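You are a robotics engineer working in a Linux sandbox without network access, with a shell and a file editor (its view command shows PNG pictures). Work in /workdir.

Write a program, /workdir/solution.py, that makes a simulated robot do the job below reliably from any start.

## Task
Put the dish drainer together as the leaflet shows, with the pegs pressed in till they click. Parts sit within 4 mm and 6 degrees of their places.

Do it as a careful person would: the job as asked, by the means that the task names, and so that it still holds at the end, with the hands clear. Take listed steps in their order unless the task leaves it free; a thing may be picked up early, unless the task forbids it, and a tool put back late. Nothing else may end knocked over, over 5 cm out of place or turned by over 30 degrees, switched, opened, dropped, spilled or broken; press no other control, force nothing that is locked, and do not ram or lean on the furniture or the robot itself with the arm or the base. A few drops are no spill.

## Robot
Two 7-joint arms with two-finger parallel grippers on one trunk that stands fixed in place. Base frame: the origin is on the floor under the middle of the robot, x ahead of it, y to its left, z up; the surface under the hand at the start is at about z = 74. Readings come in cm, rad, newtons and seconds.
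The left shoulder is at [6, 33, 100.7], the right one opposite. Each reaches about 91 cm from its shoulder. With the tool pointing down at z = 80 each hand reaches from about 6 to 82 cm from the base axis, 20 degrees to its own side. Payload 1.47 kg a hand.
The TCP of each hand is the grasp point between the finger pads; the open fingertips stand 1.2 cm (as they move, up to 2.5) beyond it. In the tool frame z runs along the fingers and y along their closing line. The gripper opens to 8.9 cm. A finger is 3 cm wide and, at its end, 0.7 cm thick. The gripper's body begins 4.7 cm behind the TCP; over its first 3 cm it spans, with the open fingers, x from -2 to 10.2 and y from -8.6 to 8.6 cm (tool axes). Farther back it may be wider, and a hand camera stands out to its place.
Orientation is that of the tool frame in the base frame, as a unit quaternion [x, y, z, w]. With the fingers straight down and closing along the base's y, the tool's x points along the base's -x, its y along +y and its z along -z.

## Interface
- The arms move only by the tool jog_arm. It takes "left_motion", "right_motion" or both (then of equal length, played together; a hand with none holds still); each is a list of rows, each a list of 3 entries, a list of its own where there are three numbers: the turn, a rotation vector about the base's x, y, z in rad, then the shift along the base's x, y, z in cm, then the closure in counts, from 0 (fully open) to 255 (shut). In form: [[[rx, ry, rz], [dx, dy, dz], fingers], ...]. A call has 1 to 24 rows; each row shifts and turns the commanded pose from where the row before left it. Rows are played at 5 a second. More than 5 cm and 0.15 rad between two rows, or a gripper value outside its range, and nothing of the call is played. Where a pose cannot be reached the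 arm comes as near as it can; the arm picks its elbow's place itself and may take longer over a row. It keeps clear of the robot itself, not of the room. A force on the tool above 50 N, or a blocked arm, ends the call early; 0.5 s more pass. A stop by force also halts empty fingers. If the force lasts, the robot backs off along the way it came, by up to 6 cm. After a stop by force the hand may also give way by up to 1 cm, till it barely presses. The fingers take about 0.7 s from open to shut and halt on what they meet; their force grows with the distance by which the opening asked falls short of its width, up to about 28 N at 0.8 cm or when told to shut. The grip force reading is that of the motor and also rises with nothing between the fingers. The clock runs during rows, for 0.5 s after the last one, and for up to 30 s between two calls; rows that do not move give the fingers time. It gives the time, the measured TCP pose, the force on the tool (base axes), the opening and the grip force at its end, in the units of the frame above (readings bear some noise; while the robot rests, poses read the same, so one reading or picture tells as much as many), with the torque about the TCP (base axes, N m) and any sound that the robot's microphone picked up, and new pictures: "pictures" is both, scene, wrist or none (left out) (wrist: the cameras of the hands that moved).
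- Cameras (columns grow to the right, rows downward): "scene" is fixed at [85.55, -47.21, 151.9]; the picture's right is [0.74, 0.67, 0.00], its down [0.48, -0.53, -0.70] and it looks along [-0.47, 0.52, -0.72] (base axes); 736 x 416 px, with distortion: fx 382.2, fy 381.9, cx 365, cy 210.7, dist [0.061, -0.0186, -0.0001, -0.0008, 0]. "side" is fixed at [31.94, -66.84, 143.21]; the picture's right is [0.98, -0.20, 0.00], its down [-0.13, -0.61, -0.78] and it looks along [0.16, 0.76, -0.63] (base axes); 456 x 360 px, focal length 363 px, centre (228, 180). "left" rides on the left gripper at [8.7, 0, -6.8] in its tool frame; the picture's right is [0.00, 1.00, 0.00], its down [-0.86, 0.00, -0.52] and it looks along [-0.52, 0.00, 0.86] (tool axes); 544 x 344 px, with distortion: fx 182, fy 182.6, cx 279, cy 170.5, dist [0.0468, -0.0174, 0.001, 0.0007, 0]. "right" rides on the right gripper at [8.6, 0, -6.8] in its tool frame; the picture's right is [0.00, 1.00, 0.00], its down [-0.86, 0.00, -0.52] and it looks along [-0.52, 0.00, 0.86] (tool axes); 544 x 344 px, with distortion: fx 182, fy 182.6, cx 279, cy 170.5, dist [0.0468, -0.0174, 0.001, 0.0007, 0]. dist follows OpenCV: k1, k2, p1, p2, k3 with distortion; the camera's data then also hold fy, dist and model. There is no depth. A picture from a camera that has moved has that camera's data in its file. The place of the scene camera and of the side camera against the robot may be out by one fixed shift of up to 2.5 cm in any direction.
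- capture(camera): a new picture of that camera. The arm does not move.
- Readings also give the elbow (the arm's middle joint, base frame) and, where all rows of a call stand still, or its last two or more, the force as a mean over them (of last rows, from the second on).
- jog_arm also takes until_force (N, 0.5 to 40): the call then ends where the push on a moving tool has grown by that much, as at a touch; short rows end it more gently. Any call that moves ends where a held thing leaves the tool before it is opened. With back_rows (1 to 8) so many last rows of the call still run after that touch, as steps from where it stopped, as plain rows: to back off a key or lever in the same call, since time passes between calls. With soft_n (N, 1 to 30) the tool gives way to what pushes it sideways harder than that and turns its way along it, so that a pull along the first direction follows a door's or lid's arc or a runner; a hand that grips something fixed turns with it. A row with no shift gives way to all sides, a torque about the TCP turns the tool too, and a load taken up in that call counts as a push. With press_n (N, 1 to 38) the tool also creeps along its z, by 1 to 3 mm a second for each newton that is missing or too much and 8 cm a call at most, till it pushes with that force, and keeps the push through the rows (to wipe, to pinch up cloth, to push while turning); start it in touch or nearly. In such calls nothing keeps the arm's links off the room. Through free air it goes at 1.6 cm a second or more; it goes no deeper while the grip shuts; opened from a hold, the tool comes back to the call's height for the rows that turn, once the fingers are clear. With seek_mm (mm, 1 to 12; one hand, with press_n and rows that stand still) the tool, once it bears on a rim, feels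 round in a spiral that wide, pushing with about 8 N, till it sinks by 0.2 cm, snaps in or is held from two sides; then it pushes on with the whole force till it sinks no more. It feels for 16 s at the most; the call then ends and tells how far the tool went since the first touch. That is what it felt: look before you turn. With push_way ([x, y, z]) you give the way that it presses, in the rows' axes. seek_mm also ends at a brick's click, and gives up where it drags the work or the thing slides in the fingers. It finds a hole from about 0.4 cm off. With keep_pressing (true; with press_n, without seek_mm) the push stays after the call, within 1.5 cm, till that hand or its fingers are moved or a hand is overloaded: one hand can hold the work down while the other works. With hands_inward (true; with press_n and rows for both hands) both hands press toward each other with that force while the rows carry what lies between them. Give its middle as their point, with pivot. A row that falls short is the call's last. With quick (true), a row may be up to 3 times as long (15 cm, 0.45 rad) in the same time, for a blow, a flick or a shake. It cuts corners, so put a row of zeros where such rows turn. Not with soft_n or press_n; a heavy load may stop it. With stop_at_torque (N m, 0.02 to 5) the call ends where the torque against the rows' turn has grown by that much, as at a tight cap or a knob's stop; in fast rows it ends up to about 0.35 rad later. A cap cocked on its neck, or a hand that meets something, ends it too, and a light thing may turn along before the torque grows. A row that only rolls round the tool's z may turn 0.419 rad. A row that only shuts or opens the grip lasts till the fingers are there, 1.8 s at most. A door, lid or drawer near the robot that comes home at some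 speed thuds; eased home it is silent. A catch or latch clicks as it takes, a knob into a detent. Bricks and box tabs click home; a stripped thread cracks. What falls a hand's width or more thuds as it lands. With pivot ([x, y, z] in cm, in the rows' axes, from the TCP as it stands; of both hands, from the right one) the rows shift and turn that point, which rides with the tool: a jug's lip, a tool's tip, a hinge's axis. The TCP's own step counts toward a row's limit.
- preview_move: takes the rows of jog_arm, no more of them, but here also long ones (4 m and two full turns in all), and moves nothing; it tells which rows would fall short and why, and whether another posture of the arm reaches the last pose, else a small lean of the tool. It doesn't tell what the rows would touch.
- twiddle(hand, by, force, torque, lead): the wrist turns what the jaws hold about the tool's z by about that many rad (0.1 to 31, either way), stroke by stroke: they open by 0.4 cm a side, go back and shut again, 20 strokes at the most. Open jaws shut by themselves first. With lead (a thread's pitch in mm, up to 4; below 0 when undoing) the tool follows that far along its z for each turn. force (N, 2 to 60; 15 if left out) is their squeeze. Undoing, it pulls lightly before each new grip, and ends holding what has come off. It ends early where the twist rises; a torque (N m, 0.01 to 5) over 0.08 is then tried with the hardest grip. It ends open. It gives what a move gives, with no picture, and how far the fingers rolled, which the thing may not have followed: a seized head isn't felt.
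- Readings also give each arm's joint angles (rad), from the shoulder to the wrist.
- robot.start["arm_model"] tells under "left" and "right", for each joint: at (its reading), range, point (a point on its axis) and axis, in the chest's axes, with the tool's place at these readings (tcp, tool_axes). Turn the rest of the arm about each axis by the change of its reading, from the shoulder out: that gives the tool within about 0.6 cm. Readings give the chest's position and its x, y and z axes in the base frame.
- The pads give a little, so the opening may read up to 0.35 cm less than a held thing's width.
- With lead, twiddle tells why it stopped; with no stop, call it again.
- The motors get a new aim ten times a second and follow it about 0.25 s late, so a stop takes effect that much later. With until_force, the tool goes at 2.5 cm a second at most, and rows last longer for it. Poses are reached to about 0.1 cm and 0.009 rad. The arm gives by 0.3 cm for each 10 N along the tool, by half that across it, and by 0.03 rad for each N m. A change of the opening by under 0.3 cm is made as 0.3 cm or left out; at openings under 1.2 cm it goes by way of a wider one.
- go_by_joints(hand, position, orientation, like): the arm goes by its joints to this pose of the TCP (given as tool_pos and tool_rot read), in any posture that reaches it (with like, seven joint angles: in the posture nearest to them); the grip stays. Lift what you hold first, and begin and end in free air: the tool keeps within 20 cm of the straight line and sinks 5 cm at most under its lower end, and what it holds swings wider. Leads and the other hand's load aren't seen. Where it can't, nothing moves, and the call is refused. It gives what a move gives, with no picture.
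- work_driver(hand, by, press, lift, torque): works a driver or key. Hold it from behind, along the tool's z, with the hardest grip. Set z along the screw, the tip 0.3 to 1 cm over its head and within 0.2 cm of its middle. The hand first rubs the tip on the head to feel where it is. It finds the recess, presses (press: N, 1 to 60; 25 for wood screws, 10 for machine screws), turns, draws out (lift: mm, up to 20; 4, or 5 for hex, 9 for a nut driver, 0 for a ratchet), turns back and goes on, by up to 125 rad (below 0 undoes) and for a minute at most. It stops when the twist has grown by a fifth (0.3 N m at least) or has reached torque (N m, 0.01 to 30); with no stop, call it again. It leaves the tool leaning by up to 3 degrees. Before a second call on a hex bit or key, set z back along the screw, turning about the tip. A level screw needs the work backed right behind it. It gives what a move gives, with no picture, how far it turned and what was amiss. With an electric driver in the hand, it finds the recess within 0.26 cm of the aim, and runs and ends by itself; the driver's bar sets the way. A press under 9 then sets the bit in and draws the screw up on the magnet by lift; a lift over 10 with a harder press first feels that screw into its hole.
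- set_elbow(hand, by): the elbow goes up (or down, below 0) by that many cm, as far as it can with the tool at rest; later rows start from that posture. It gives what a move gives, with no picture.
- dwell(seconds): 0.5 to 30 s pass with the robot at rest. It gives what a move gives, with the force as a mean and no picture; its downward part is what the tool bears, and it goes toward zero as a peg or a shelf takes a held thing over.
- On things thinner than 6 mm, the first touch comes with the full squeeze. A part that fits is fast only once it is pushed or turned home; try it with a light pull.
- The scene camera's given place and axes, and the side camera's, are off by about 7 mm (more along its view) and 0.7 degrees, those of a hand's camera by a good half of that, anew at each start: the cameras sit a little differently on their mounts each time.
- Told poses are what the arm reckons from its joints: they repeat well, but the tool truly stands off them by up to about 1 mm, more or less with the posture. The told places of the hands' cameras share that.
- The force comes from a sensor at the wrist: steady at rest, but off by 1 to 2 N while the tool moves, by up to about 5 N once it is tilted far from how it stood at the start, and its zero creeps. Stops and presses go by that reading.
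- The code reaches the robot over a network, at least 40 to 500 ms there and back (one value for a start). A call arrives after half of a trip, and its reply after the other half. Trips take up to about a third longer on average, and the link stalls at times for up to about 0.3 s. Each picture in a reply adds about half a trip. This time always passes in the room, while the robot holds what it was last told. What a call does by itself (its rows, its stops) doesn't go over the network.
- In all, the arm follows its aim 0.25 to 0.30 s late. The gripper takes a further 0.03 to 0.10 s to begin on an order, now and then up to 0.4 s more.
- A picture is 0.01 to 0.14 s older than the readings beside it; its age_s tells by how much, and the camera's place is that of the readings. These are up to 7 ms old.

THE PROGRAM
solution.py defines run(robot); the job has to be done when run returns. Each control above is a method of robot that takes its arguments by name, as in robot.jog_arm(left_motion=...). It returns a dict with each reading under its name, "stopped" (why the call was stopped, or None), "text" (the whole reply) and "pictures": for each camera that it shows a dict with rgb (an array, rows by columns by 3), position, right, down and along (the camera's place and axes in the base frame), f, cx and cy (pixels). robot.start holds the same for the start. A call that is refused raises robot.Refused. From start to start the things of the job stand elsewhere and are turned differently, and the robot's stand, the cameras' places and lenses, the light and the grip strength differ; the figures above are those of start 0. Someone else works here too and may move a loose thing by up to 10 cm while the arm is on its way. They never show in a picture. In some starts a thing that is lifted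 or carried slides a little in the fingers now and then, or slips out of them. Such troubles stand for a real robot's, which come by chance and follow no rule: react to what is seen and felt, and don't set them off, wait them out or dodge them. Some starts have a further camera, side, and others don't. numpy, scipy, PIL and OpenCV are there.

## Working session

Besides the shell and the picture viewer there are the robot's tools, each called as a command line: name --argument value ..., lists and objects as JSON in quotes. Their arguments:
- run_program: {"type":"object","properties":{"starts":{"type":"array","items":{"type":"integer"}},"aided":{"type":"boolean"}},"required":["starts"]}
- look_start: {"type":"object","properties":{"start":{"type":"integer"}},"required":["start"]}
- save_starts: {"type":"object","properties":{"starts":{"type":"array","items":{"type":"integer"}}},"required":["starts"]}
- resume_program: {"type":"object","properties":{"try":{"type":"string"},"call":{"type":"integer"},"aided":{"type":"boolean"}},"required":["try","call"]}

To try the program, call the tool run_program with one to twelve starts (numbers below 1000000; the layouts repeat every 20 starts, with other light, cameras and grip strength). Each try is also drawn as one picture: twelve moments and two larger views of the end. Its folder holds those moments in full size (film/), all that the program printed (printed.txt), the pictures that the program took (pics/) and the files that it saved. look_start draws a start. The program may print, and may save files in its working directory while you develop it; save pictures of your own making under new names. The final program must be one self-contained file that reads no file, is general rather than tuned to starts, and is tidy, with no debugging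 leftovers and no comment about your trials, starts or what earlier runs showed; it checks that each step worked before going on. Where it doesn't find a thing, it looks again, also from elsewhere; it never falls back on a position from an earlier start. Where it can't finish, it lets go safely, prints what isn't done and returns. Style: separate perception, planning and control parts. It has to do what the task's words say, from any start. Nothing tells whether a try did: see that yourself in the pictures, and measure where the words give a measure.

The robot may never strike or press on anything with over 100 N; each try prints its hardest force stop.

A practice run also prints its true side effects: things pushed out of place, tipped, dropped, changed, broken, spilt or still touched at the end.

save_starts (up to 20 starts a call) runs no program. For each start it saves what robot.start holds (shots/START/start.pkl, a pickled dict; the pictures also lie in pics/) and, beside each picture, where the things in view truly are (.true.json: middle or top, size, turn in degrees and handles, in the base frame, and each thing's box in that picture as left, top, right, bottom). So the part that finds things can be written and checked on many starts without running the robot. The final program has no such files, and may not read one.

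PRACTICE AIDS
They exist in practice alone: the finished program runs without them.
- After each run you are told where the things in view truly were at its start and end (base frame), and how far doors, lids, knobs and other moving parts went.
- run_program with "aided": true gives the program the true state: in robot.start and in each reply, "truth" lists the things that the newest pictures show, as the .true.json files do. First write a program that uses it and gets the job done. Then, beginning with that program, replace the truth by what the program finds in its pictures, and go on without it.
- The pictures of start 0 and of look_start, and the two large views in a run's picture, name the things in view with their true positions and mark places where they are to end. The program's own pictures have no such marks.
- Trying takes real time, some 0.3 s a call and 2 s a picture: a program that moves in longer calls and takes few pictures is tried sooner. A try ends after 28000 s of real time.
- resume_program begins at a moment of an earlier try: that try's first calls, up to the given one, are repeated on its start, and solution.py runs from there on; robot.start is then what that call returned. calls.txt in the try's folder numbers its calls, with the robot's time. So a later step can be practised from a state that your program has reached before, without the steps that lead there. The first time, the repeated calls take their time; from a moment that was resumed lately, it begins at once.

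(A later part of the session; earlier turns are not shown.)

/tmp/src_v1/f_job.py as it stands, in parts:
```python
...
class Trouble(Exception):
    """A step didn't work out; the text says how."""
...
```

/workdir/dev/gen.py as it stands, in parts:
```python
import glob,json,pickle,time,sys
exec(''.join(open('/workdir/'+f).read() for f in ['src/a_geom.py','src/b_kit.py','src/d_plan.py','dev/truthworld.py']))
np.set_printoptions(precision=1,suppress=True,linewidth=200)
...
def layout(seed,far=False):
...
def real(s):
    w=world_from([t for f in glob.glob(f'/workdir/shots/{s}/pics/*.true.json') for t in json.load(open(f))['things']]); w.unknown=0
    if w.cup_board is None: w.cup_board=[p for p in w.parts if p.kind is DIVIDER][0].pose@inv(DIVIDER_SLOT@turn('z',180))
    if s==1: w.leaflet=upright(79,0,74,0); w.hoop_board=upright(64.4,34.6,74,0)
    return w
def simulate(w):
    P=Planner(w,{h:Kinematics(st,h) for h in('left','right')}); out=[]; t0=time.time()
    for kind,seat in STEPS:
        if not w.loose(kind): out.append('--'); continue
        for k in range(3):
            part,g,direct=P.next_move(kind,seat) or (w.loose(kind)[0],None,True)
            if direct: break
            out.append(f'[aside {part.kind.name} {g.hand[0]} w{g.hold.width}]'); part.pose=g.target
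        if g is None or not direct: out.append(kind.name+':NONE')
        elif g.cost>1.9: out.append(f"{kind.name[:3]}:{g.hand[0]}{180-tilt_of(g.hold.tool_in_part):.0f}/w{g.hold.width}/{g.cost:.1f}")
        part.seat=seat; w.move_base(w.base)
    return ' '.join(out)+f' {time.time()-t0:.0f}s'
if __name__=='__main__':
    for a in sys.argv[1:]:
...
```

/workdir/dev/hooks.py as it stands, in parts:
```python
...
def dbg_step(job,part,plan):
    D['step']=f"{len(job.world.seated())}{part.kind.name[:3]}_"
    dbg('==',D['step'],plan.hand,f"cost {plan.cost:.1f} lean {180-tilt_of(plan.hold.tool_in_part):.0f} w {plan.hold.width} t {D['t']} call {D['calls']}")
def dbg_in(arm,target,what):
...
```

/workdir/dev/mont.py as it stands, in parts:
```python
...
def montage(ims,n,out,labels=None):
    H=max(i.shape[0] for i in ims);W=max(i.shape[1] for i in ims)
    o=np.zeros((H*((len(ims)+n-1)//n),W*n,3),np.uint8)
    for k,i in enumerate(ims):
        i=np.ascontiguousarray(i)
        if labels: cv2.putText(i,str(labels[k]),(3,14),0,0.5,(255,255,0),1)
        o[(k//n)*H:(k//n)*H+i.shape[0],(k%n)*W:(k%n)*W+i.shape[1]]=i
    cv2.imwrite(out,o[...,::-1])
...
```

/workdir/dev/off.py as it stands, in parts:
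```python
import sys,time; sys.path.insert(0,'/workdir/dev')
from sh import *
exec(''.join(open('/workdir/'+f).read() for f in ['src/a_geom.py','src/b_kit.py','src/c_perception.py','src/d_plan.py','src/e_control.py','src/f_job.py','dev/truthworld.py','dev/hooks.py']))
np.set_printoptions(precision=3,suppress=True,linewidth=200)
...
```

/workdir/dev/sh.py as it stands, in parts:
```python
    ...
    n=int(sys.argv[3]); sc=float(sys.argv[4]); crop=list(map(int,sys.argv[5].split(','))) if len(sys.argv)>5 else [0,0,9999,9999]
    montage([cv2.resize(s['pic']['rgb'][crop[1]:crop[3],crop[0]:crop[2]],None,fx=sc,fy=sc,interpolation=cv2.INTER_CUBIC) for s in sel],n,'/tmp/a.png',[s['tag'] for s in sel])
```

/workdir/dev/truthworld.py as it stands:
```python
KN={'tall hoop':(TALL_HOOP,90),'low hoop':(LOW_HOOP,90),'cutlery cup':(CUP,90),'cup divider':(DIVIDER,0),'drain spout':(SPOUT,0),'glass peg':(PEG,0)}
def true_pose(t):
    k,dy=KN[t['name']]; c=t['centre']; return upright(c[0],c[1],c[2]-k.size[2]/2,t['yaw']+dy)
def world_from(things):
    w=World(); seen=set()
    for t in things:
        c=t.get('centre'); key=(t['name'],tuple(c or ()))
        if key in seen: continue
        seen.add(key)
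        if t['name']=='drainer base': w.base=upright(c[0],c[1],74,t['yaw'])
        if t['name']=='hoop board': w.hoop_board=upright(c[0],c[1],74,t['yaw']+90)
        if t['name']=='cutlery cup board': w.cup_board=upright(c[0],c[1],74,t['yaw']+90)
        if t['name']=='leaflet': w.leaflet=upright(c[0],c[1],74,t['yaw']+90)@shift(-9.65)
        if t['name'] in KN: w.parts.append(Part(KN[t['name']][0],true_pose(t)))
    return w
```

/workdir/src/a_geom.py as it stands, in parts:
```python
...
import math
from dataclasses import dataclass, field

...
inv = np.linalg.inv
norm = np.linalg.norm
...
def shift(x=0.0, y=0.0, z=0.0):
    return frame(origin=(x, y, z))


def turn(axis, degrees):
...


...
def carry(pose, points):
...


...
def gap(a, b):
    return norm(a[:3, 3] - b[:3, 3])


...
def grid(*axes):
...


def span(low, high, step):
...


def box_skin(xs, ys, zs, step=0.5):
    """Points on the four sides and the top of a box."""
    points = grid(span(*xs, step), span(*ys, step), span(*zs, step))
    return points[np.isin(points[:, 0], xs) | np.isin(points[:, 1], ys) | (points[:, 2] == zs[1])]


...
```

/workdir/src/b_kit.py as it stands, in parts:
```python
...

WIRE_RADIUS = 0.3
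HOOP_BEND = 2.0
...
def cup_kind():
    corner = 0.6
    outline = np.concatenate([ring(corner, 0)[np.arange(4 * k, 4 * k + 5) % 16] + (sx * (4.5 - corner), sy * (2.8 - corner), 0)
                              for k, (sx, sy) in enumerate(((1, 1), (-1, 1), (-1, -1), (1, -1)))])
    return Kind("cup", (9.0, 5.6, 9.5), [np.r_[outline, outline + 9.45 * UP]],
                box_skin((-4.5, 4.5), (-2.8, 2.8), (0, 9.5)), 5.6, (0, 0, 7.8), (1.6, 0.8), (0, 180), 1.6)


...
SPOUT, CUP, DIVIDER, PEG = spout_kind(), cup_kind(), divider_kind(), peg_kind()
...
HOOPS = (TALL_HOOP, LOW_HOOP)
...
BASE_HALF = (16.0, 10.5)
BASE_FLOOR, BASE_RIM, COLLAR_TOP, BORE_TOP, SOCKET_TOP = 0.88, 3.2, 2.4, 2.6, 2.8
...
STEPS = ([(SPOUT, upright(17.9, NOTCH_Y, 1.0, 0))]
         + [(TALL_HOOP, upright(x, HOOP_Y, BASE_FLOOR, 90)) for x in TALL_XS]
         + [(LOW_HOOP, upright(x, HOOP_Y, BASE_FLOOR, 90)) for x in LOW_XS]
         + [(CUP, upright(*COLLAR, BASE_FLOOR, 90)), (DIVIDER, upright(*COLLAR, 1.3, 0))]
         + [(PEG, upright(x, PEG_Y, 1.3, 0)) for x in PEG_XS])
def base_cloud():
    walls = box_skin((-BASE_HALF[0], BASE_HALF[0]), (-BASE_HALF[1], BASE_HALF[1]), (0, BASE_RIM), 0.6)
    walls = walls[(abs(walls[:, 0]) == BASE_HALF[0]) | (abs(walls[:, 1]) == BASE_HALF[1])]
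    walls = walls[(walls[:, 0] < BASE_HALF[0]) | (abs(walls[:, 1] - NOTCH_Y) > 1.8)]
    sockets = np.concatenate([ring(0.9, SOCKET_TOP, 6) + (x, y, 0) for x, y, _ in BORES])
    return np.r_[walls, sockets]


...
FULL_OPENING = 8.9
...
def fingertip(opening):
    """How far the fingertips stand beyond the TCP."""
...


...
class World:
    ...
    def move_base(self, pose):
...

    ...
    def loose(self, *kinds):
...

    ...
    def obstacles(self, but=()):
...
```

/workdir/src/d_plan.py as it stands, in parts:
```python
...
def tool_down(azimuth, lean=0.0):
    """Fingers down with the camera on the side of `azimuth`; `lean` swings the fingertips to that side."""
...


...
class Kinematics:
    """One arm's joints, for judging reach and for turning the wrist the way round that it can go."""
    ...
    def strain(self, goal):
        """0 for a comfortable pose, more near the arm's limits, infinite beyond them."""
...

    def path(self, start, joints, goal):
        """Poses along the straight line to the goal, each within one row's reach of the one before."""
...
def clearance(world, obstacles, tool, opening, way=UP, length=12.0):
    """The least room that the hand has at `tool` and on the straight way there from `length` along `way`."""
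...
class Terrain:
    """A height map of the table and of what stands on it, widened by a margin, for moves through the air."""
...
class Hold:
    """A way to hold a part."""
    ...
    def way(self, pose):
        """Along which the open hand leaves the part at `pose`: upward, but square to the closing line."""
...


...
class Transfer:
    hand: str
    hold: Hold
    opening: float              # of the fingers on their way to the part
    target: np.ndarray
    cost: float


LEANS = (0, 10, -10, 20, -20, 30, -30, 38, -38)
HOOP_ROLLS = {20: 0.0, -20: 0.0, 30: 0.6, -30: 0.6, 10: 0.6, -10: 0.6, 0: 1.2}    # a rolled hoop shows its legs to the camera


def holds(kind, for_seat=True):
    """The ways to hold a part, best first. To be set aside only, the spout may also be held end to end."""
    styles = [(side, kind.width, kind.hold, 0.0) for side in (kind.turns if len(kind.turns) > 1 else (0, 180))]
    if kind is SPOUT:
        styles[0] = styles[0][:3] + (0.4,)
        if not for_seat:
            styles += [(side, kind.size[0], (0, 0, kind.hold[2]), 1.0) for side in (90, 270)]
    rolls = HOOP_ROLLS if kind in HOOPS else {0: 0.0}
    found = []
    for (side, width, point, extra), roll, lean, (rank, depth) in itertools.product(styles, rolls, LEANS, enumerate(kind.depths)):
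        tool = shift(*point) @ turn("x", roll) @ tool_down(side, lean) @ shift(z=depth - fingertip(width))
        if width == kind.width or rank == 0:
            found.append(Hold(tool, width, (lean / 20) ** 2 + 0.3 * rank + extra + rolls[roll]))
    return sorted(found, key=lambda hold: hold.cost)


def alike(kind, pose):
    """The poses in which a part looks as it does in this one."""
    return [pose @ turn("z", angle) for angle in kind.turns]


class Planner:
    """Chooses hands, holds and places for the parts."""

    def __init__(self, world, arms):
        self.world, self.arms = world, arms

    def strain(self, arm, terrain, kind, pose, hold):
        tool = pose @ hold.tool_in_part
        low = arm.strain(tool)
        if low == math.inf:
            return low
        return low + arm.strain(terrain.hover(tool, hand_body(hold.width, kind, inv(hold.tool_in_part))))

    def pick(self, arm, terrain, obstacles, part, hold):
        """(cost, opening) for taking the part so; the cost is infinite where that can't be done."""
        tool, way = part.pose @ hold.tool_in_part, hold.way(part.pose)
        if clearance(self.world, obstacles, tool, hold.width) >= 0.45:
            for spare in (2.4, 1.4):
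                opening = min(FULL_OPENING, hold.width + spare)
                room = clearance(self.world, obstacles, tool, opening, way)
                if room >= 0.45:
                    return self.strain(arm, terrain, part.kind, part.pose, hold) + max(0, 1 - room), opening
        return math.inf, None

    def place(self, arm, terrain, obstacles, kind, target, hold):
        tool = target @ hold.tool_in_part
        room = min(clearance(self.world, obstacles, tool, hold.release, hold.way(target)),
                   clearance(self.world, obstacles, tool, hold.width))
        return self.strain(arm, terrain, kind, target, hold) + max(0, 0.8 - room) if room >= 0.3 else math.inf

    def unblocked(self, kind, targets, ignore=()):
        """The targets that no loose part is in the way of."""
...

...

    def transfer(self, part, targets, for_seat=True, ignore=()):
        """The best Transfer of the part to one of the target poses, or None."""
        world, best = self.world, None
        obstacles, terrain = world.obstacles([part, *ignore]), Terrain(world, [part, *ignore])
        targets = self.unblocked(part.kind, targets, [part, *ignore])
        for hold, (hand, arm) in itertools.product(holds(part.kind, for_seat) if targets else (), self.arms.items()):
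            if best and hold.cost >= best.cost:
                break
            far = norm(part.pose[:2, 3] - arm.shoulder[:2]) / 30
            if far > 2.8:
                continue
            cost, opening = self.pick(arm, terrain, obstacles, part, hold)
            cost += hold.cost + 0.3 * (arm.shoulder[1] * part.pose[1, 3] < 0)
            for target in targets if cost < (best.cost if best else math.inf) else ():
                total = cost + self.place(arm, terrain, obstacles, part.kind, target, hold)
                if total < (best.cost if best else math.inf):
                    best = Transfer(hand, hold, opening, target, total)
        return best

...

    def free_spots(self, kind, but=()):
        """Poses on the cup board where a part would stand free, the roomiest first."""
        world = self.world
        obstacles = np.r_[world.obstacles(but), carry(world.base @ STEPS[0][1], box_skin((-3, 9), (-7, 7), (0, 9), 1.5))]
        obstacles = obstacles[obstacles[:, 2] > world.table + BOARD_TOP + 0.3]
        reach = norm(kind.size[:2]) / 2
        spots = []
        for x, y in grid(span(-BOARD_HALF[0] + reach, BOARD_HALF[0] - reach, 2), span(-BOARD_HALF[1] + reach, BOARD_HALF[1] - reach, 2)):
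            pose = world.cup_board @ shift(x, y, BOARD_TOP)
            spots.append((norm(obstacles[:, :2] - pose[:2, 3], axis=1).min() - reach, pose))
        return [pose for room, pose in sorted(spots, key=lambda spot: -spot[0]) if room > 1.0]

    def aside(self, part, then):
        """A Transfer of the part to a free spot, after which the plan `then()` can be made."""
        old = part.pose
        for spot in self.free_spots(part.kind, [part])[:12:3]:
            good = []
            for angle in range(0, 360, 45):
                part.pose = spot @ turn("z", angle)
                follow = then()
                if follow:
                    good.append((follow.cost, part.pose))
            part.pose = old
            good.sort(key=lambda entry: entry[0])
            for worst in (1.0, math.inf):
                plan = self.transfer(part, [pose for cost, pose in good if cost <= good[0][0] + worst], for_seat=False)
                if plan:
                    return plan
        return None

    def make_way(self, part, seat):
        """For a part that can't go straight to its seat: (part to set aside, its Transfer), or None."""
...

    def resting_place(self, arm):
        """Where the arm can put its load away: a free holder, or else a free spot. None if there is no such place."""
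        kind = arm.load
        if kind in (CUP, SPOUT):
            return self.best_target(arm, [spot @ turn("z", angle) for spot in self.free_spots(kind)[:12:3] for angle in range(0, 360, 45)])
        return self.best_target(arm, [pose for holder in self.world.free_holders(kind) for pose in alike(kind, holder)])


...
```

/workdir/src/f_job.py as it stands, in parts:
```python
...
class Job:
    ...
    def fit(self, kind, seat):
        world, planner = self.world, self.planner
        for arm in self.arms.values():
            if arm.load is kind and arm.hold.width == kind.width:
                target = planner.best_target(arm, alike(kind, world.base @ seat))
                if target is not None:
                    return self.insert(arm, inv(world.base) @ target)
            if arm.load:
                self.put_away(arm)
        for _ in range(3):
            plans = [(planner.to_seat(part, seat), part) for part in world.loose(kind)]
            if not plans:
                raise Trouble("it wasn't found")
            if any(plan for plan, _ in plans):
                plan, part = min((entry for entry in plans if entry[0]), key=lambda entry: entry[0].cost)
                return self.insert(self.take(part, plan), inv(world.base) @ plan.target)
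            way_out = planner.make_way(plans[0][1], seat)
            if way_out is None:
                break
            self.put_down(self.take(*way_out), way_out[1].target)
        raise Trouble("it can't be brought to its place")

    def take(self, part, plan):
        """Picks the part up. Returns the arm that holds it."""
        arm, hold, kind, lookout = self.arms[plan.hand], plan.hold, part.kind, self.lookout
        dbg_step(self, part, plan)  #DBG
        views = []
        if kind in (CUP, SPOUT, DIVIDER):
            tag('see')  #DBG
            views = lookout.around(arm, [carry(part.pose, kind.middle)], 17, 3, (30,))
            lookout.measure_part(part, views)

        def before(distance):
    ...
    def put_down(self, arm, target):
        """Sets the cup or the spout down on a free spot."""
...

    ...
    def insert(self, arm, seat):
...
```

```bash
cd /workdir; python3 - <<'E'
def sub(f,a,b,n=1):
    s=open(f).read(); assert a in s,(f,a); open(f,'w').write(s.replace(a,b,n))
K='src/b_kit.py'; D='src/d_plan.py'; J='src/f_job.py'
sub('src/a_geom.py','''def box_skin(xs, ys, zs, step=0.5):
    """Points on the four sides and the top of a box."""
    points = grid(span(*xs, step), span(*ys, step), span(*zs, step))
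    return points[np.isin(points[:, 0], xs) | np.isin(points[:, 1], ys) | (points[:, 2] == zs[1])]
''','''def box_skin(xs, ys, zs, step=0.5, lid=True):
    """Points on the four sides of a box, and on its top if it has a lid."""
    points = grid(span(*xs, step), span(*ys, step), span(*zs, step))
    return points[np.isin(points[:, 0], xs) | np.isin(points[:, 1], ys) | lid & (points[:, 2] == zs[1])]
''')
sub(K,"box_skin((-4.5, 4.5), (-2.8, 2.8), (0, 9.5)), 5.6","box_skin((-4.5, 4.5), (-2.8, 2.8), (0, 9.5), lid=False), 5.6")
sub(K,'''(0, BASE_RIM), 0.6)
    walls = walls[(abs(walls[:, 0]) == BASE_HALF[0]) | (abs(walls[:, 1]) == BASE_HALF[1])]
''','''(0, BASE_RIM), 0.6, lid=False)
''')
sub(D,'''        tool = shift(*point) @ turn("x", roll) @ tool_down(side, lean) @ shift(z=depth - fingertip(width))
''','''        tool = shift(*point) @ turn("x", roll) @ tool_down(side, lean) @ shift(z=depth - fingertip(width))
        if kind is SPOUT and width == kind.width:
            tool = shift(x=1.5 * max(0, tool[0, 2])) @ tool     # keeps a leaning finger off the base's rim
''')
sub(D,'''    def resting_place(self, arm):''','''    def next_move(self, kind, seat):
        """(part, Transfer, True) to fill the seat; (part, Transfer, False) to make way for that; or None."""
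        parts = self.world.loose(kind)
        moves = [(part, plan, True) for part in parts for plan in [self.to_seat(part, seat)] if plan]
        if moves:
            return min(moves, key=lambda move: move[1].cost)
        return next((move + (False,) for part in parts for move in [self.make_way(part, seat)] if move), None)

    def resting_place(self, arm):''')
sub(J,'''        for _ in range(3):
            plans = [(planner.to_seat(part, seat), part) for part in world.loose(kind)]
            if not plans:
                raise Trouble("it wasn't found")
            if any(plan for plan, _ in plans):
                plan, part = min((entry for entry in plans if entry[0]), key=lambda entry: entry[0].cost)
                return self.insert(self.take(part, plan), inv(world.base) @ plan.target)
            way_out = planner.make_way(plans[0][1], seat)
            if way_out is None:
                break
            self.put_down(self.take(*way_out), way_out[1].target)
        raise Trouble("it can't be brought to its place")
''','''        if not world.loose(kind):
            raise Trouble("it wasn't found")
        for _ in range(4):
            move = planner.next_move(kind, seat)
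            if move is None:
                break
            part, plan, to_seat = move
            if to_seat:
                return self.insert(self.take(part, plan), inv(world.base) @ plan.target)
            self.put_down(self.take(part, plan), plan.target)
        raise Trouble("it can't be brought to its place")
''')
E
./build.sh; cd dev; (timeout 550 python3 gen.py r1 r4 r8 r9 $(seq -f 'f%g' 0 14) > /tmp/g1 &  timeout 550 python3 gen.py $(seq -f 'n%g' 100 124) > /tmp/g2; wait); cat /tmp/g1 /tmp/g2
```

```text
1878 solution.py
r1 [60.3  1.8] -15 spo:r20/w3.4/3.5 div:r30/w0.3/2.8 6s
r4 [48.6  4.2] -88 [aside spout r w3.4] 19s
r8 [50.8 12.5] -87 [aside cup r w5.6] 4s
r9 [ 41.  -10.2] -161 [aside spout r w5.4] 3s
f0 [57.  -6.7] 113  2s
f1 [56.8 12.7] -68 spout:NONE 27s
f2 [56.7 -3.6] 168  6s
f3 [57.2 -3.7] -78  3s
f4 [61.2  2.6] -54 spout:NONE divider:NONE 20s
f5 [60.4  6.7] -161 peg:r30/w1.25/2.5 20s
f6 [58.1 -3.6] 175  6s
f7 [60.6  8.5] -72 div:l30/w0.3/2.8 3s
f8 [56.6 12.9] 133 [aside spout r w3.4] 24s
f9 [61.2 -3.3] 78 spout:NONE 39s
f10 [62.9 -7.6] 5 spout:NONE cup:l38/w5.6/4.7 42s
f11 [56.8 -1.4] -127  2s
f12 [55.5  9.5] -54 [aside spout r w5.4] [aside cup r w5.6] div:l30/w0.3/2.9 3s
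f13 [62.2  7.7] -152 [aside cup r w5.6] spo:r20/w3.4/2.2 peg:r30/w1.25/3.2 20s
f14 [60.  -2.7] -98 spo:r0/w3.4/2.2 3s
n100 [56.8  0.9] 171 spout:NONE 25s
n101 [61.7 -2.4] -74 [aside spout r w5.4] 9s
n102 [44.6  1.7] 67 spo:l20/w3.4/3.1 1s
n103 [44.8 -4.4] 129 [aside spout r w3.4] 3s
n104 [56.5  3.4] -45  2s
n105 [51.5 11.8] -37  1s
n106 [ 59.2 -10.2] 167  13s
n107 [53.8  0.9] -3 [aside spout r w3.4] 4s
n108 [56.4  2.9] -94  1s
n109 [52.8  9.5] 165 spout:NONE 28s
n110 [61.   0.8] -94 spout:NONE 16s
n111 [42.9 -6.5] 96 [aside spout r w5.4] 4s
n112 [43.6  6.5] -152  3s
n113 [39.3 -7.1] -15 [aside spout r w3.4] cup:NONE 6s
n114 [54.6 -5.7] 118  1s
n115 [55.2  4.2] -180  10s
n116 [40.9  8.3] 161 spout:NONE 23s
n117 [59.3 -7.9] 5 [aside spout r w3.4] spo:r30/w3.4/4.6 cup:NONE 23s
n118 [58.9  9.4] 11 spout:NONE [aside cup r w5.6] div:l30/w0.3/3.2 51s
n119 [62.1  4.4] 92  10s
n120 [57.  -9.1] 28 spout:NONE 28s
n121 [55.  -3.8] 79  1s
n122 [57.  -8.1] 116  2s
n123 [ 53.1 -11. ] -117  1s
n124 [57.9  7.1] 59 spout:NONE [aside cup r w5.6] cup:l20/w5.6/1.9 43s
```

```bash
cd /workdir; cat > dev/why.py <<'E'
import sys; sys.path.insert(0,'/workdir/dev')
from gen import *
def plot(w,name):
    im=np.full((300,420,3),255,np.uint8); f=lambda p:(int(210-p[1]*3),int(300-p[0]*3))
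    for b in (w.hoop_board,w.cup_board): cv2.polylines(im,[np.array([f(p) for p in carry(b,[(15,11.5,0),(-15,11.5,0),(-15,-11.5,0),(15,-11.5,0)])])],True,(200,150,50))
    for p in w.obstacles(): cv2.circle(im,f(p),0,(int(255-min(255,(p[2]-74)*12)),0,0) if p[2]>74 else (0,0,0))
    for p in w.loose(CUP,SPOUT):
        for q in carry(p.pose,p.kind.cloud): cv2.circle(im,f(q),0,(0,160,0))
    for q in carry(w.base@STEPS[0][1],SPOUT.cloud): cv2.circle(im,f(q),0,(0,0,255))
    for s in (33,-33): cv2.circle(im,f((6,s)),4,(0,0,0),-1); cv2.circle(im,f((6,s)),210,(180,180,180))
    cv2.putText(im,name,(2,12),0,0.45,(0,0,0)); return im
if __name__=='__main__':
  ims=[]
  for arg in sys.argv[1:]:
    a,k=arg.split(':'); w=real(int(a[1:])) if a[0]=='r' else layout(int(a[1:]),a[0]=='f'); ims.append(plot(w,a)); A={h:Kinematics(st,h) for h in('left','right')}; P=Planner(w,A)
    for kind,seat in STEPS:
        p=w.loose(kind)[0]
        if kind.name.startswith(k):
            ob,te=w.obstacles([p]),Terrain(w,[p]); ts=alike(kind,w.base@seat); s=f'{a} free targets {len(P.unblocked(kind,ts,[p]))}'
            for hand,arm in A.items():
                H=holds(kind); s+=f" | {hand} place {sum(any(P.place(arm,te,ob,kind,t,h)<9e9 for t in ts) for h in H)} (reach {sum(any(arm.strain(t@h.tool_in_part)<9e9 for t in ts) for h in H)}) pick {sum(P.pick(arm,te,ob,p,h)[0]<9e9 for h in holds(kind,False))}"
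            print(s); break
        p.seat=seat; w.move_base(w.base)
  from mont import montage
  montage(ims,4,'/tmp/a.png')
E
cd dev; python3 why.py f1:sp f4:sp f9:sp f10:sp n100:sp n109:sp n110:sp n116:sp n118:sp n120:sp n124:sp n113:cu
```

```text
f1 free targets 1 | left place 33 (reach 36) pick 0 | right place 51 (reach 54) pick 0
f4 free targets 1 | left place 12 (reach 15) pick 0 | right place 39 (reach 48) pick 0
f9 free targets 1 | left place 39 (reach 54) pick 0 | right place 5 (reach 8) pick 0
f10 free targets 1 | left place 0 (reach 0) pick 0 | right place 0 (reach 12) pick 31
n100 free targets 1 | left place 33 (reach 36) pick 0 | right place 51 (reach 54) pick 0
n109 free targets 1 | left place 15 (reach 18) pick 0 | right place 51 (reach 54) pick 0
n110 free targets 1 | left place 21 (reach 30) pick 0 | right place 21 (reach 54) pick 0
n116 free targets 1 | left place 10 (reach 13) pick 0 | right place 51 (reach 54) pick 0
n118 free targets 1 | left place 15 (reach 18) pick 0 | right place 3 (reach 6) pick 0
n120 free targets 1 | left place 0 (reach 0) pick 0 | right place 9 (reach 9) pick 0
n124 free targets 1 | left place 37 (reach 42) pick 0 | right place 0 (reach 0) pick 0
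n113 free targets 2 | left place 36 (reach 36) pick 0 | right place 36 (reach 36) pick 0
```

View /tmp/a.png

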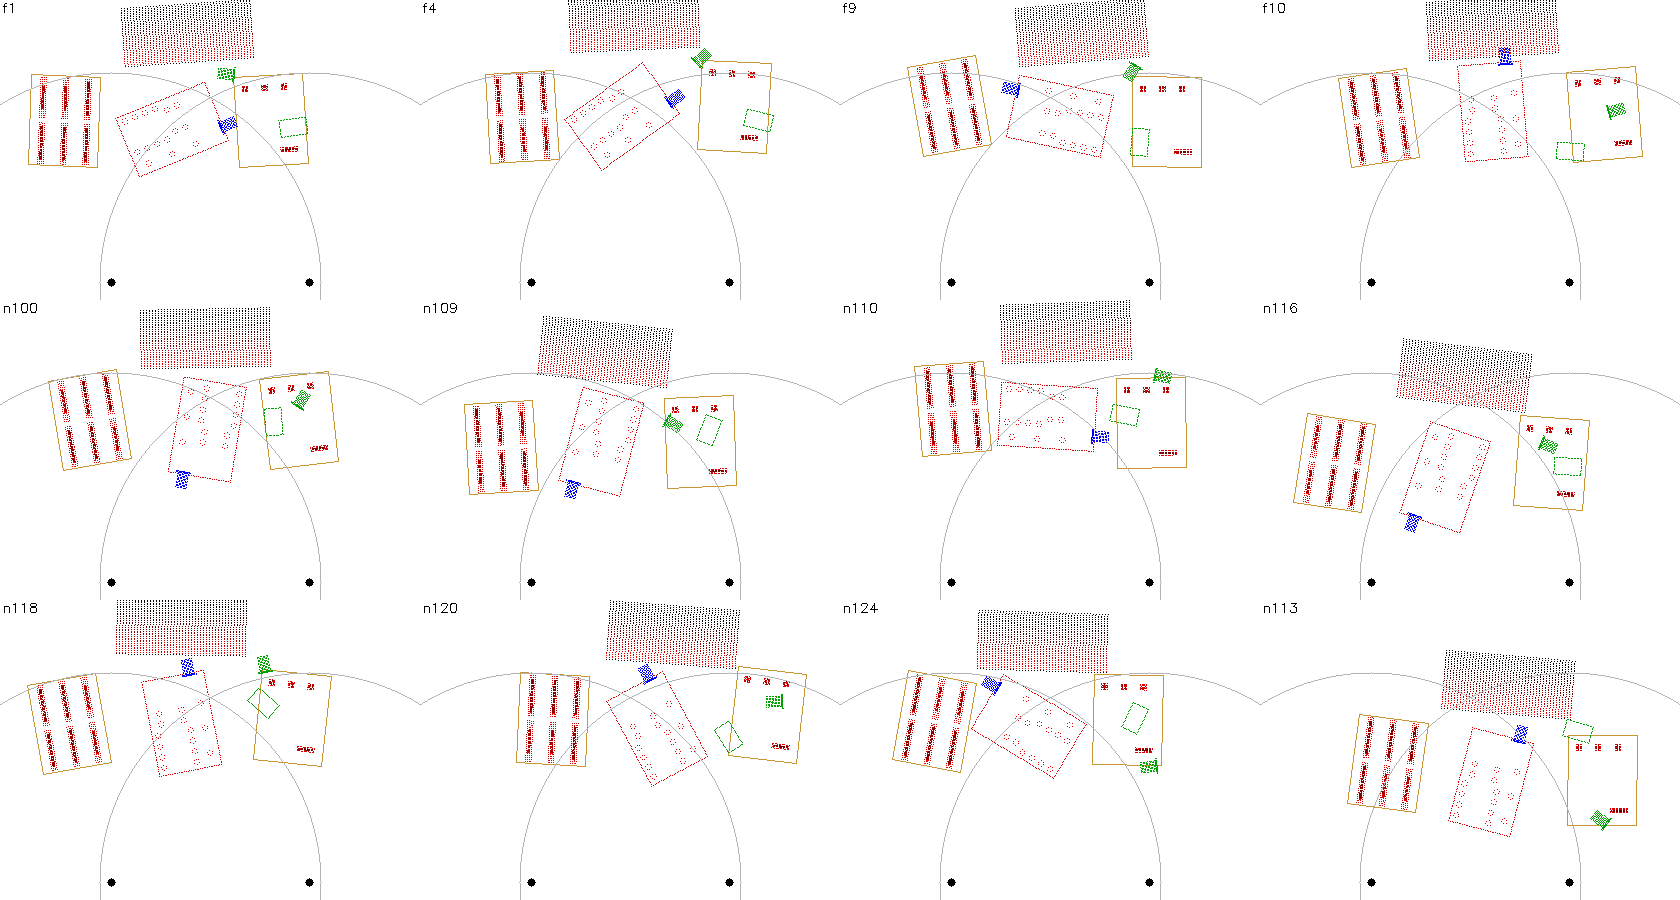

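```bash
cd /workdir; python3 - <<'E'
D='src/d_plan.py'
s=open(D).read()
a=s.index('LEANS = ('); b=s.index('def alike(')
s=s[:a]+'''LEANS = (0, 10, -10, 20, -20, 30, -30, 38, -38)
STEEP_LEANS = (47, -47, 56, -56)
HOOP_ROLLS = {20: 0.0, -20: 0.0, 30: 0.6, -30: 0.6, 10: 0.6, -10: 0.6, 0: 1.2}    # a rolled hoop shows its legs to the camera


def hold_at(point, side, lean, depth, width, cost, roll=0):
    """The Hold with `point` between the pads and the fingertips `depth` beyond it."""
    tool = shift(*point) @ turn("x", roll) @ tool_down(side, lean) @ shift(z=depth - fingertip(width))
    return Hold(tool, width, cost + (lean / 20) ** 2)


def seat_holds(kind):
    """The ways to hold a part for fitting it."""
    found = []
    rolls = HOOP_ROLLS if kind in HOOPS else {0: 0.0}
    for side, roll, lean, (rank, depth) in itertools.product(kind.turns if kind is PEG else (0, 180), rolls, LEANS, enumerate(kind.depths)):
        point, cost = np.array(kind.hold, float), 0.3 * rank + rolls[roll]
        if kind is SPOUT:       # a finger that leans outward has to keep off the base's rim
            point[0] += 1.5 * max(0, tool_down(side, lean)[0, 2])
            cost += 0.4 * (side == 0)
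        found.append(hold_at(point, side, lean, depth, kind.width, cost, roll))
    return found


def spare_holds(kind):
    """Further ways to get hold of the cup or the spout, good enough for setting it aside."""
    if kind is CUP:
        return ([hold_at((x, 0, kind.hold[2]), side, lean, 0.8, kind.width, 0.5)
                 for x, side, lean in itertools.product((-2.5, 2.5), (0, 180), LEANS + STEEP_LEANS)]
                + [hold_at((x, 0, 8.9), side, lean, 1.6, WALL, 1.5)
                   for x, side, lean in itertools.product((-4.37, 4.37), (90, 270), LEANS[:5])])
    found = []
    for side, lean in itertools.product((0, 180), LEANS + STEEP_LEANS):
        depth = (0.8 - 1.5 * math.sin(math.radians(abs(lean)))) / math.cos(math.radians(lean))
        found += [hold_at((x, y, 1.4), side, lean, depth, WALL if y else kind.width, 0.5 + abs(y))
                  for x in (-0.4, 0.4, 1.2) for y in (0, -1.55, 1.55)]
    return found + [hold_at((0, 0, 1.3), side, 0, 1.0, kind.size[0], 3.0) for side in (90, 270)]


'''+s[b:]
a=s.index('    def pick(self'); b=s.index('    def place(self')
s=s[:a]+'''    def picks(self, part, holds, ignore=()):
        """The Transfers, still without a target, that can take the part up; those with the cheapest holds first."""
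        obstacles, terrain = self.world.obstacles([part, *ignore]), Terrain(self.world, [part, *ignore])
        arms = [arm for arm in self.arms.values() if norm(part.pose[:2, 3] - arm.shoulder[:2]) < 85]
        for hold in sorted(holds, key=lambda hold: hold.cost):
            tool = part.pose @ hold.tool_in_part
            if clearance(self.world, obstacles, tool, hold.width) < 0.45:
                continue
            for spare in (1.4,) if hold.width == WALL else (2.4, 1.4):
                opening = min(FULL_OPENING, hold.width + spare)
                room = clearance(self.world, obstacles, tool, opening, hold.way(part.pose))
                if room >= 0.45:
                    for arm in arms:
                        cost = self.strain(arm, terrain, part.kind, part.pose, hold) + 0.3 * (arm.shoulder[1] * part.pose[1, 3] < 0)
                        if cost < math.inf:
                            yield Transfer(arm, hold, opening, None, hold.cost + cost + max(0, 1 - room))
                    break

'''+s[b:]
a=s.index('    def transfer(self'); b=s.index('    def free_spots(')
s=s[:a]+'''    def transfer(self, part, picks, targets, ignore=()):
        """The best of the picks that brings the part to one of the target poses, or None."""
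        obstacles, terrain = self.world.obstacles([part, *ignore]), Terrain(self.world, [part, *ignore])
        targets, best = self.unblocked(part.kind, targets, [part, *ignore]), Transfer(None, None, 0, None, math.inf)
        for pick in picks if targets else ():
            if pick.hold.cost >= best.cost:
                break
            for target in targets if pick.cost < best.cost else ():
                cost = pick.cost + self.place(pick.arm, terrain, obstacles, part.kind, target, pick.hold)
                if cost < best.cost:
                    best = replace(pick, target=target, cost=cost)
        return best if best.arm else None

    def to_seat(self, part, seat, ignore=()):
        picks = self.picks(part, seat_holds(part.kind), ignore)
        return self.transfer(part, picks, alike(part.kind, self.world.base @ seat), ignore)

'''+s[b:]
a=s.index('    def aside(self'); b=s.index('    def resting_place(')
s=s[:a]+'''    def aside_picks(self, part, ignore=()):
        return list(itertools.islice(self.picks(part, seat_holds(part.kind) + spare_holds(part.kind), ignore), 16))

    def aside(self, part, then):
        """A Transfer of the part to a free spot, after which the plan `then()` can be made; or None."""
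        old, picks = part.pose, self.aside_picks(part)
        for spot in self.free_spots(part.kind, [part]) if picks else ():
            moves = []
            for angle in range(0, 360, 45):
                move = self.transfer(part, picks, [spot @ turn("z", angle)])
                if move:
                    part.pose = move.target
                    follow = then()
                    part.pose = old
                    moves += [(move.cost + 2 * follow.cost, move)] if follow else []
            if moves:
                return min(moves, key=lambda entry: entry[0])[1]
        return None

    def make_way(self, part, seat):
        """For a part that can't go straight to its seat: (part to set aside, its Transfer), or None."""
        others = [other for other in self.world.loose(CUP, SPOUT) if other is not part]
        options = [(other, lambda: self.to_seat(part, seat)) for other in others if self.to_seat(part, seat, [other])]
        if part.kind in (CUP, SPOUT):
            options.append((part, lambda: self.to_seat(part, seat)))
            if self.aside_picks(part):
                options.append((part, lambda: self.to_seat(part, seat, others)))
            else:
                options += [(other, lambda: next(iter(self.aside_picks(part)), None)) for other in others if self.aside_picks(part, [other])]
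        for moved, then in options:
            plan = self.aside(moved, then)
            if plan:
                return moved, plan
        return None

    def next_move(self, kind, seat):
        """(part, Transfer, True) to fill the seat; (part, Transfer, False) to make way for that; or None."""
        parts = self.world.loose(kind)
        moves = [(part, plan, True) for part in parts for plan in [self.to_seat(part, seat)] if plan]
        if moves:
            return min(moves, key=lambda move: move[1].cost)
        return next((move + (False,) for part in parts for move in [self.make_way(part, seat)] if move), None)

'''+s[b:]
s=s.replace('''        return [pose for room, pose in sorted(spots, key=lambda spot: -spot[0]) if room > 1.0]
''','''        chosen = []
        for room, pose in sorted(spots, key=lambda spot: -spot[0]):
            if room > 1.0 and all(gap(pose, other) > 4.5 for other in chosen):
                chosen.append(pose)
        return chosen[:6]
''').replace("self.free_spots(kind)[:12:3]","self.free_spots(kind)").replace("    hand: str\n    hold: Hold","    arm: Kinematics\n    hold: Hold")
open(D,'w').write(s)
E
sed -i 's/from dataclasses import dataclass, field/from dataclasses import dataclass, field, replace/' src/a_geom.py
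sed -i 's/^WIRE_RADIUS = 0.3/WALL = 0.28                     # of the cup and of the spout\nWIRE_RADIUS = 0.3/' src/b_kit.py
sed -i 's/self.arms\[plan.hand\], plan.hold/plan.arm, plan.hold/' src/f_job.py; sed -i "s/D\['step'\],plan.hand,/D['step'],plan.arm.hand,/" dev/hooks.py
sed -i "s/{g.hand\[0\]}/{'l' if g.arm.shoulder[1]>0 else 'r'}/g; s/w{g.hold.width}\]/w{g.hold.width} l{180-tilt_of(g.hold.tool_in_part):.0f}]/; s/for k in range(3):/for k in range(4):/" dev/gen.py
python3 - <<'E'
s=open('/workdir/dev/why.py').read()
s=s.replace("H=holds(kind)","H=seat_holds(kind)").replace("{sum(P.pick(arm,te,ob,p,h)[0]<9e9 for h in holds(kind,False))}","{sum(q.arm is arm for q in P.picks(p,H+(spare_holds(kind) if kind in (CUP,SPOUT) else [])))}")
open('/workdir/dev/why.py','w').write(s)
E
./build.sh; cd dev; export OMP_NUM_THREADS=1 OPENBLAS_NUM_THREADS=1; (timeout 570 python3 gen.py r1 r4 r8 r9 $(seq -f 'f%g' 0 24) > /tmp/g1 &  timeout 570 python3 gen.py $(seq -f 'n%g' 100 149) > /tmp/g2; wait); cat /tmp/g1 /tmp/g2 | wc -l;  cat /tmp/g1 /tmp/g2 | grep "aside\|NONE"
```

```text
1904 solution.py
79
r4 [48.6  4.2] -88 [aside spout r w3.4 l10] 9s
r8 [50.8 12.5] -87 [aside cup r w5.6 l0] 4s
r9 [ 41.  -10.2] -161 [aside spout r w0.28 l0] 4s
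f1 [56.8 12.7] -68 spout:NONE 11s
f4 [61.2  2.6] -54 [aside spout r w3.4 l38] divider:NONE 12s
f8 [56.6 12.9] 133 [aside spout r w3.4 l10] 26s
f9 [61.2 -3.3] 78 [aside spout r w0.28 l10] spo:r30/w3.4/4.7 10s
f10 [62.9 -7.6] 5 spout:NONE cup:l38/w5.6/4.7 53s
f12 [55.5  9.5] -54 [aside spout r w0.28 l0] [aside cup r w5.6 l0] div:l30/w0.3/2.9 9s
f13 [62.2  7.7] -152 [aside cup r w5.6 l0] spo:r20/w3.4/2.2 peg:r30/w1.25/3.2 21s
f15 [58.9  5.9] 26 [aside spout r w3.4 l10] spo:l20/w3.4/2.8 div:r30/w0.3/2.8 9s
f16 [56.9 -1.7] 44 [aside spout r w3.4 l20] spo:r20/w3.4/2.9 7s
f19 [56.9  8.5] -68 [aside spout r w3.4 l10] 4s
f21 [61.2  1.3] 47 [aside spout r w3.4 l0] spo:l30/w3.4/4.3 [aside cup r w5.6 l0] cup:l30/w5.6/3.5 17s
f22 [55.6 -5.8] -15 [aside spout r w3.4 l20] 7s
f23 [57.8  2.2] 55 [aside spout r w0.28 l30] spo:r30/w3.4/4.5 8s
f24 [58.6 -3.4] -12 [aside cup r w5.6 l0] spo:r10/w3.4/2.5 11s
n100 [56.8  0.9] 171 [aside cup r w5.6 l0] [aside spout r w3.4 l20] 34s
n101 [61.7 -2.4] -74 [aside spout r w5.4 l0] 14s
n103 [44.8 -4.4] 129 [aside spout r w3.4 l0] 4s
n107 [53.8  0.9] -3 [aside spout r w3.4 l10] 6s
n109 [52.8  9.5] 165 [aside spout l w0.28 l38] 15s
n110 [61.   0.8] -94 spout:NONE 5s
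n111 [42.9 -6.5] 96 [aside spout r w0.28 l0] 8s
n113 [39.3 -7.1] -15 [aside spout r w3.4 l10] [aside cup r w5.6 l0] 5s
n116 [40.9  8.3] 161 [aside cup r w5.6 l0] [aside spout r w0.28 l10] 18s
n117 [59.3 -7.9] 5 [aside spout r w3.4 l10] spo:r30/w3.4/4.2 [aside cup r w5.6 l0] 13s
n118 [58.9  9.4] 11 spout:NONE [aside cup r w5.6 l10] div:l30/w0.3/3.2 13s
n120 [57.  -9.1] 28 [aside spout r w0.28 l0] spo:r10/w3.4/2.0 8s
n124 [57.9  7.1] 59 [aside spout r w0.28 l0] [aside cup r w5.6 l0] cup:l20/w5.6/1.9 14s
n126 [37.5 12.6] -136 [aside cup r w5.6 l0] spo:r10/w3.4/3.2 10s
n127 [39.9 -4.5] -66 [aside cup r w5.6 l10] 7s
n129 [49.9 -4. ] 99 [aside cup r w5.6 l0] spo:r0/w3.4/2.3 6s
n133 [60.3  1.1] 35 [aside spout r w3.4 l10] spo:r38/w3.4/6.6 [aside cup r w5.6 l0] cup:l30/w5.6/3.5 16s
n135 [53.6 -2.6] -100 [aside spout r w0.28 l0] 4s
n140 [55.2  2.2] 38 [aside spout r w3.4 l10] spo:r20/w3.4/3.5 [aside cup r w5.6 l0] 13s
n141 [53.2 10.7] 14 [aside cup r w5.6 l0] cup:l30/w5.6/3.2 6s
n143 [48.6 12.1] 75 [aside spout r w3.4 l0] 8s
n146 [56.7 -2.9] 146 [aside cup r w5.6 l0] 4s
n147 [61.9  7.2] 99 [aside spout r w3.4 l20] spo:l30/w3.4/4.1 20s
n148 [54.7  2.3] -41 [aside cup r w5.6 l10] 3s
```

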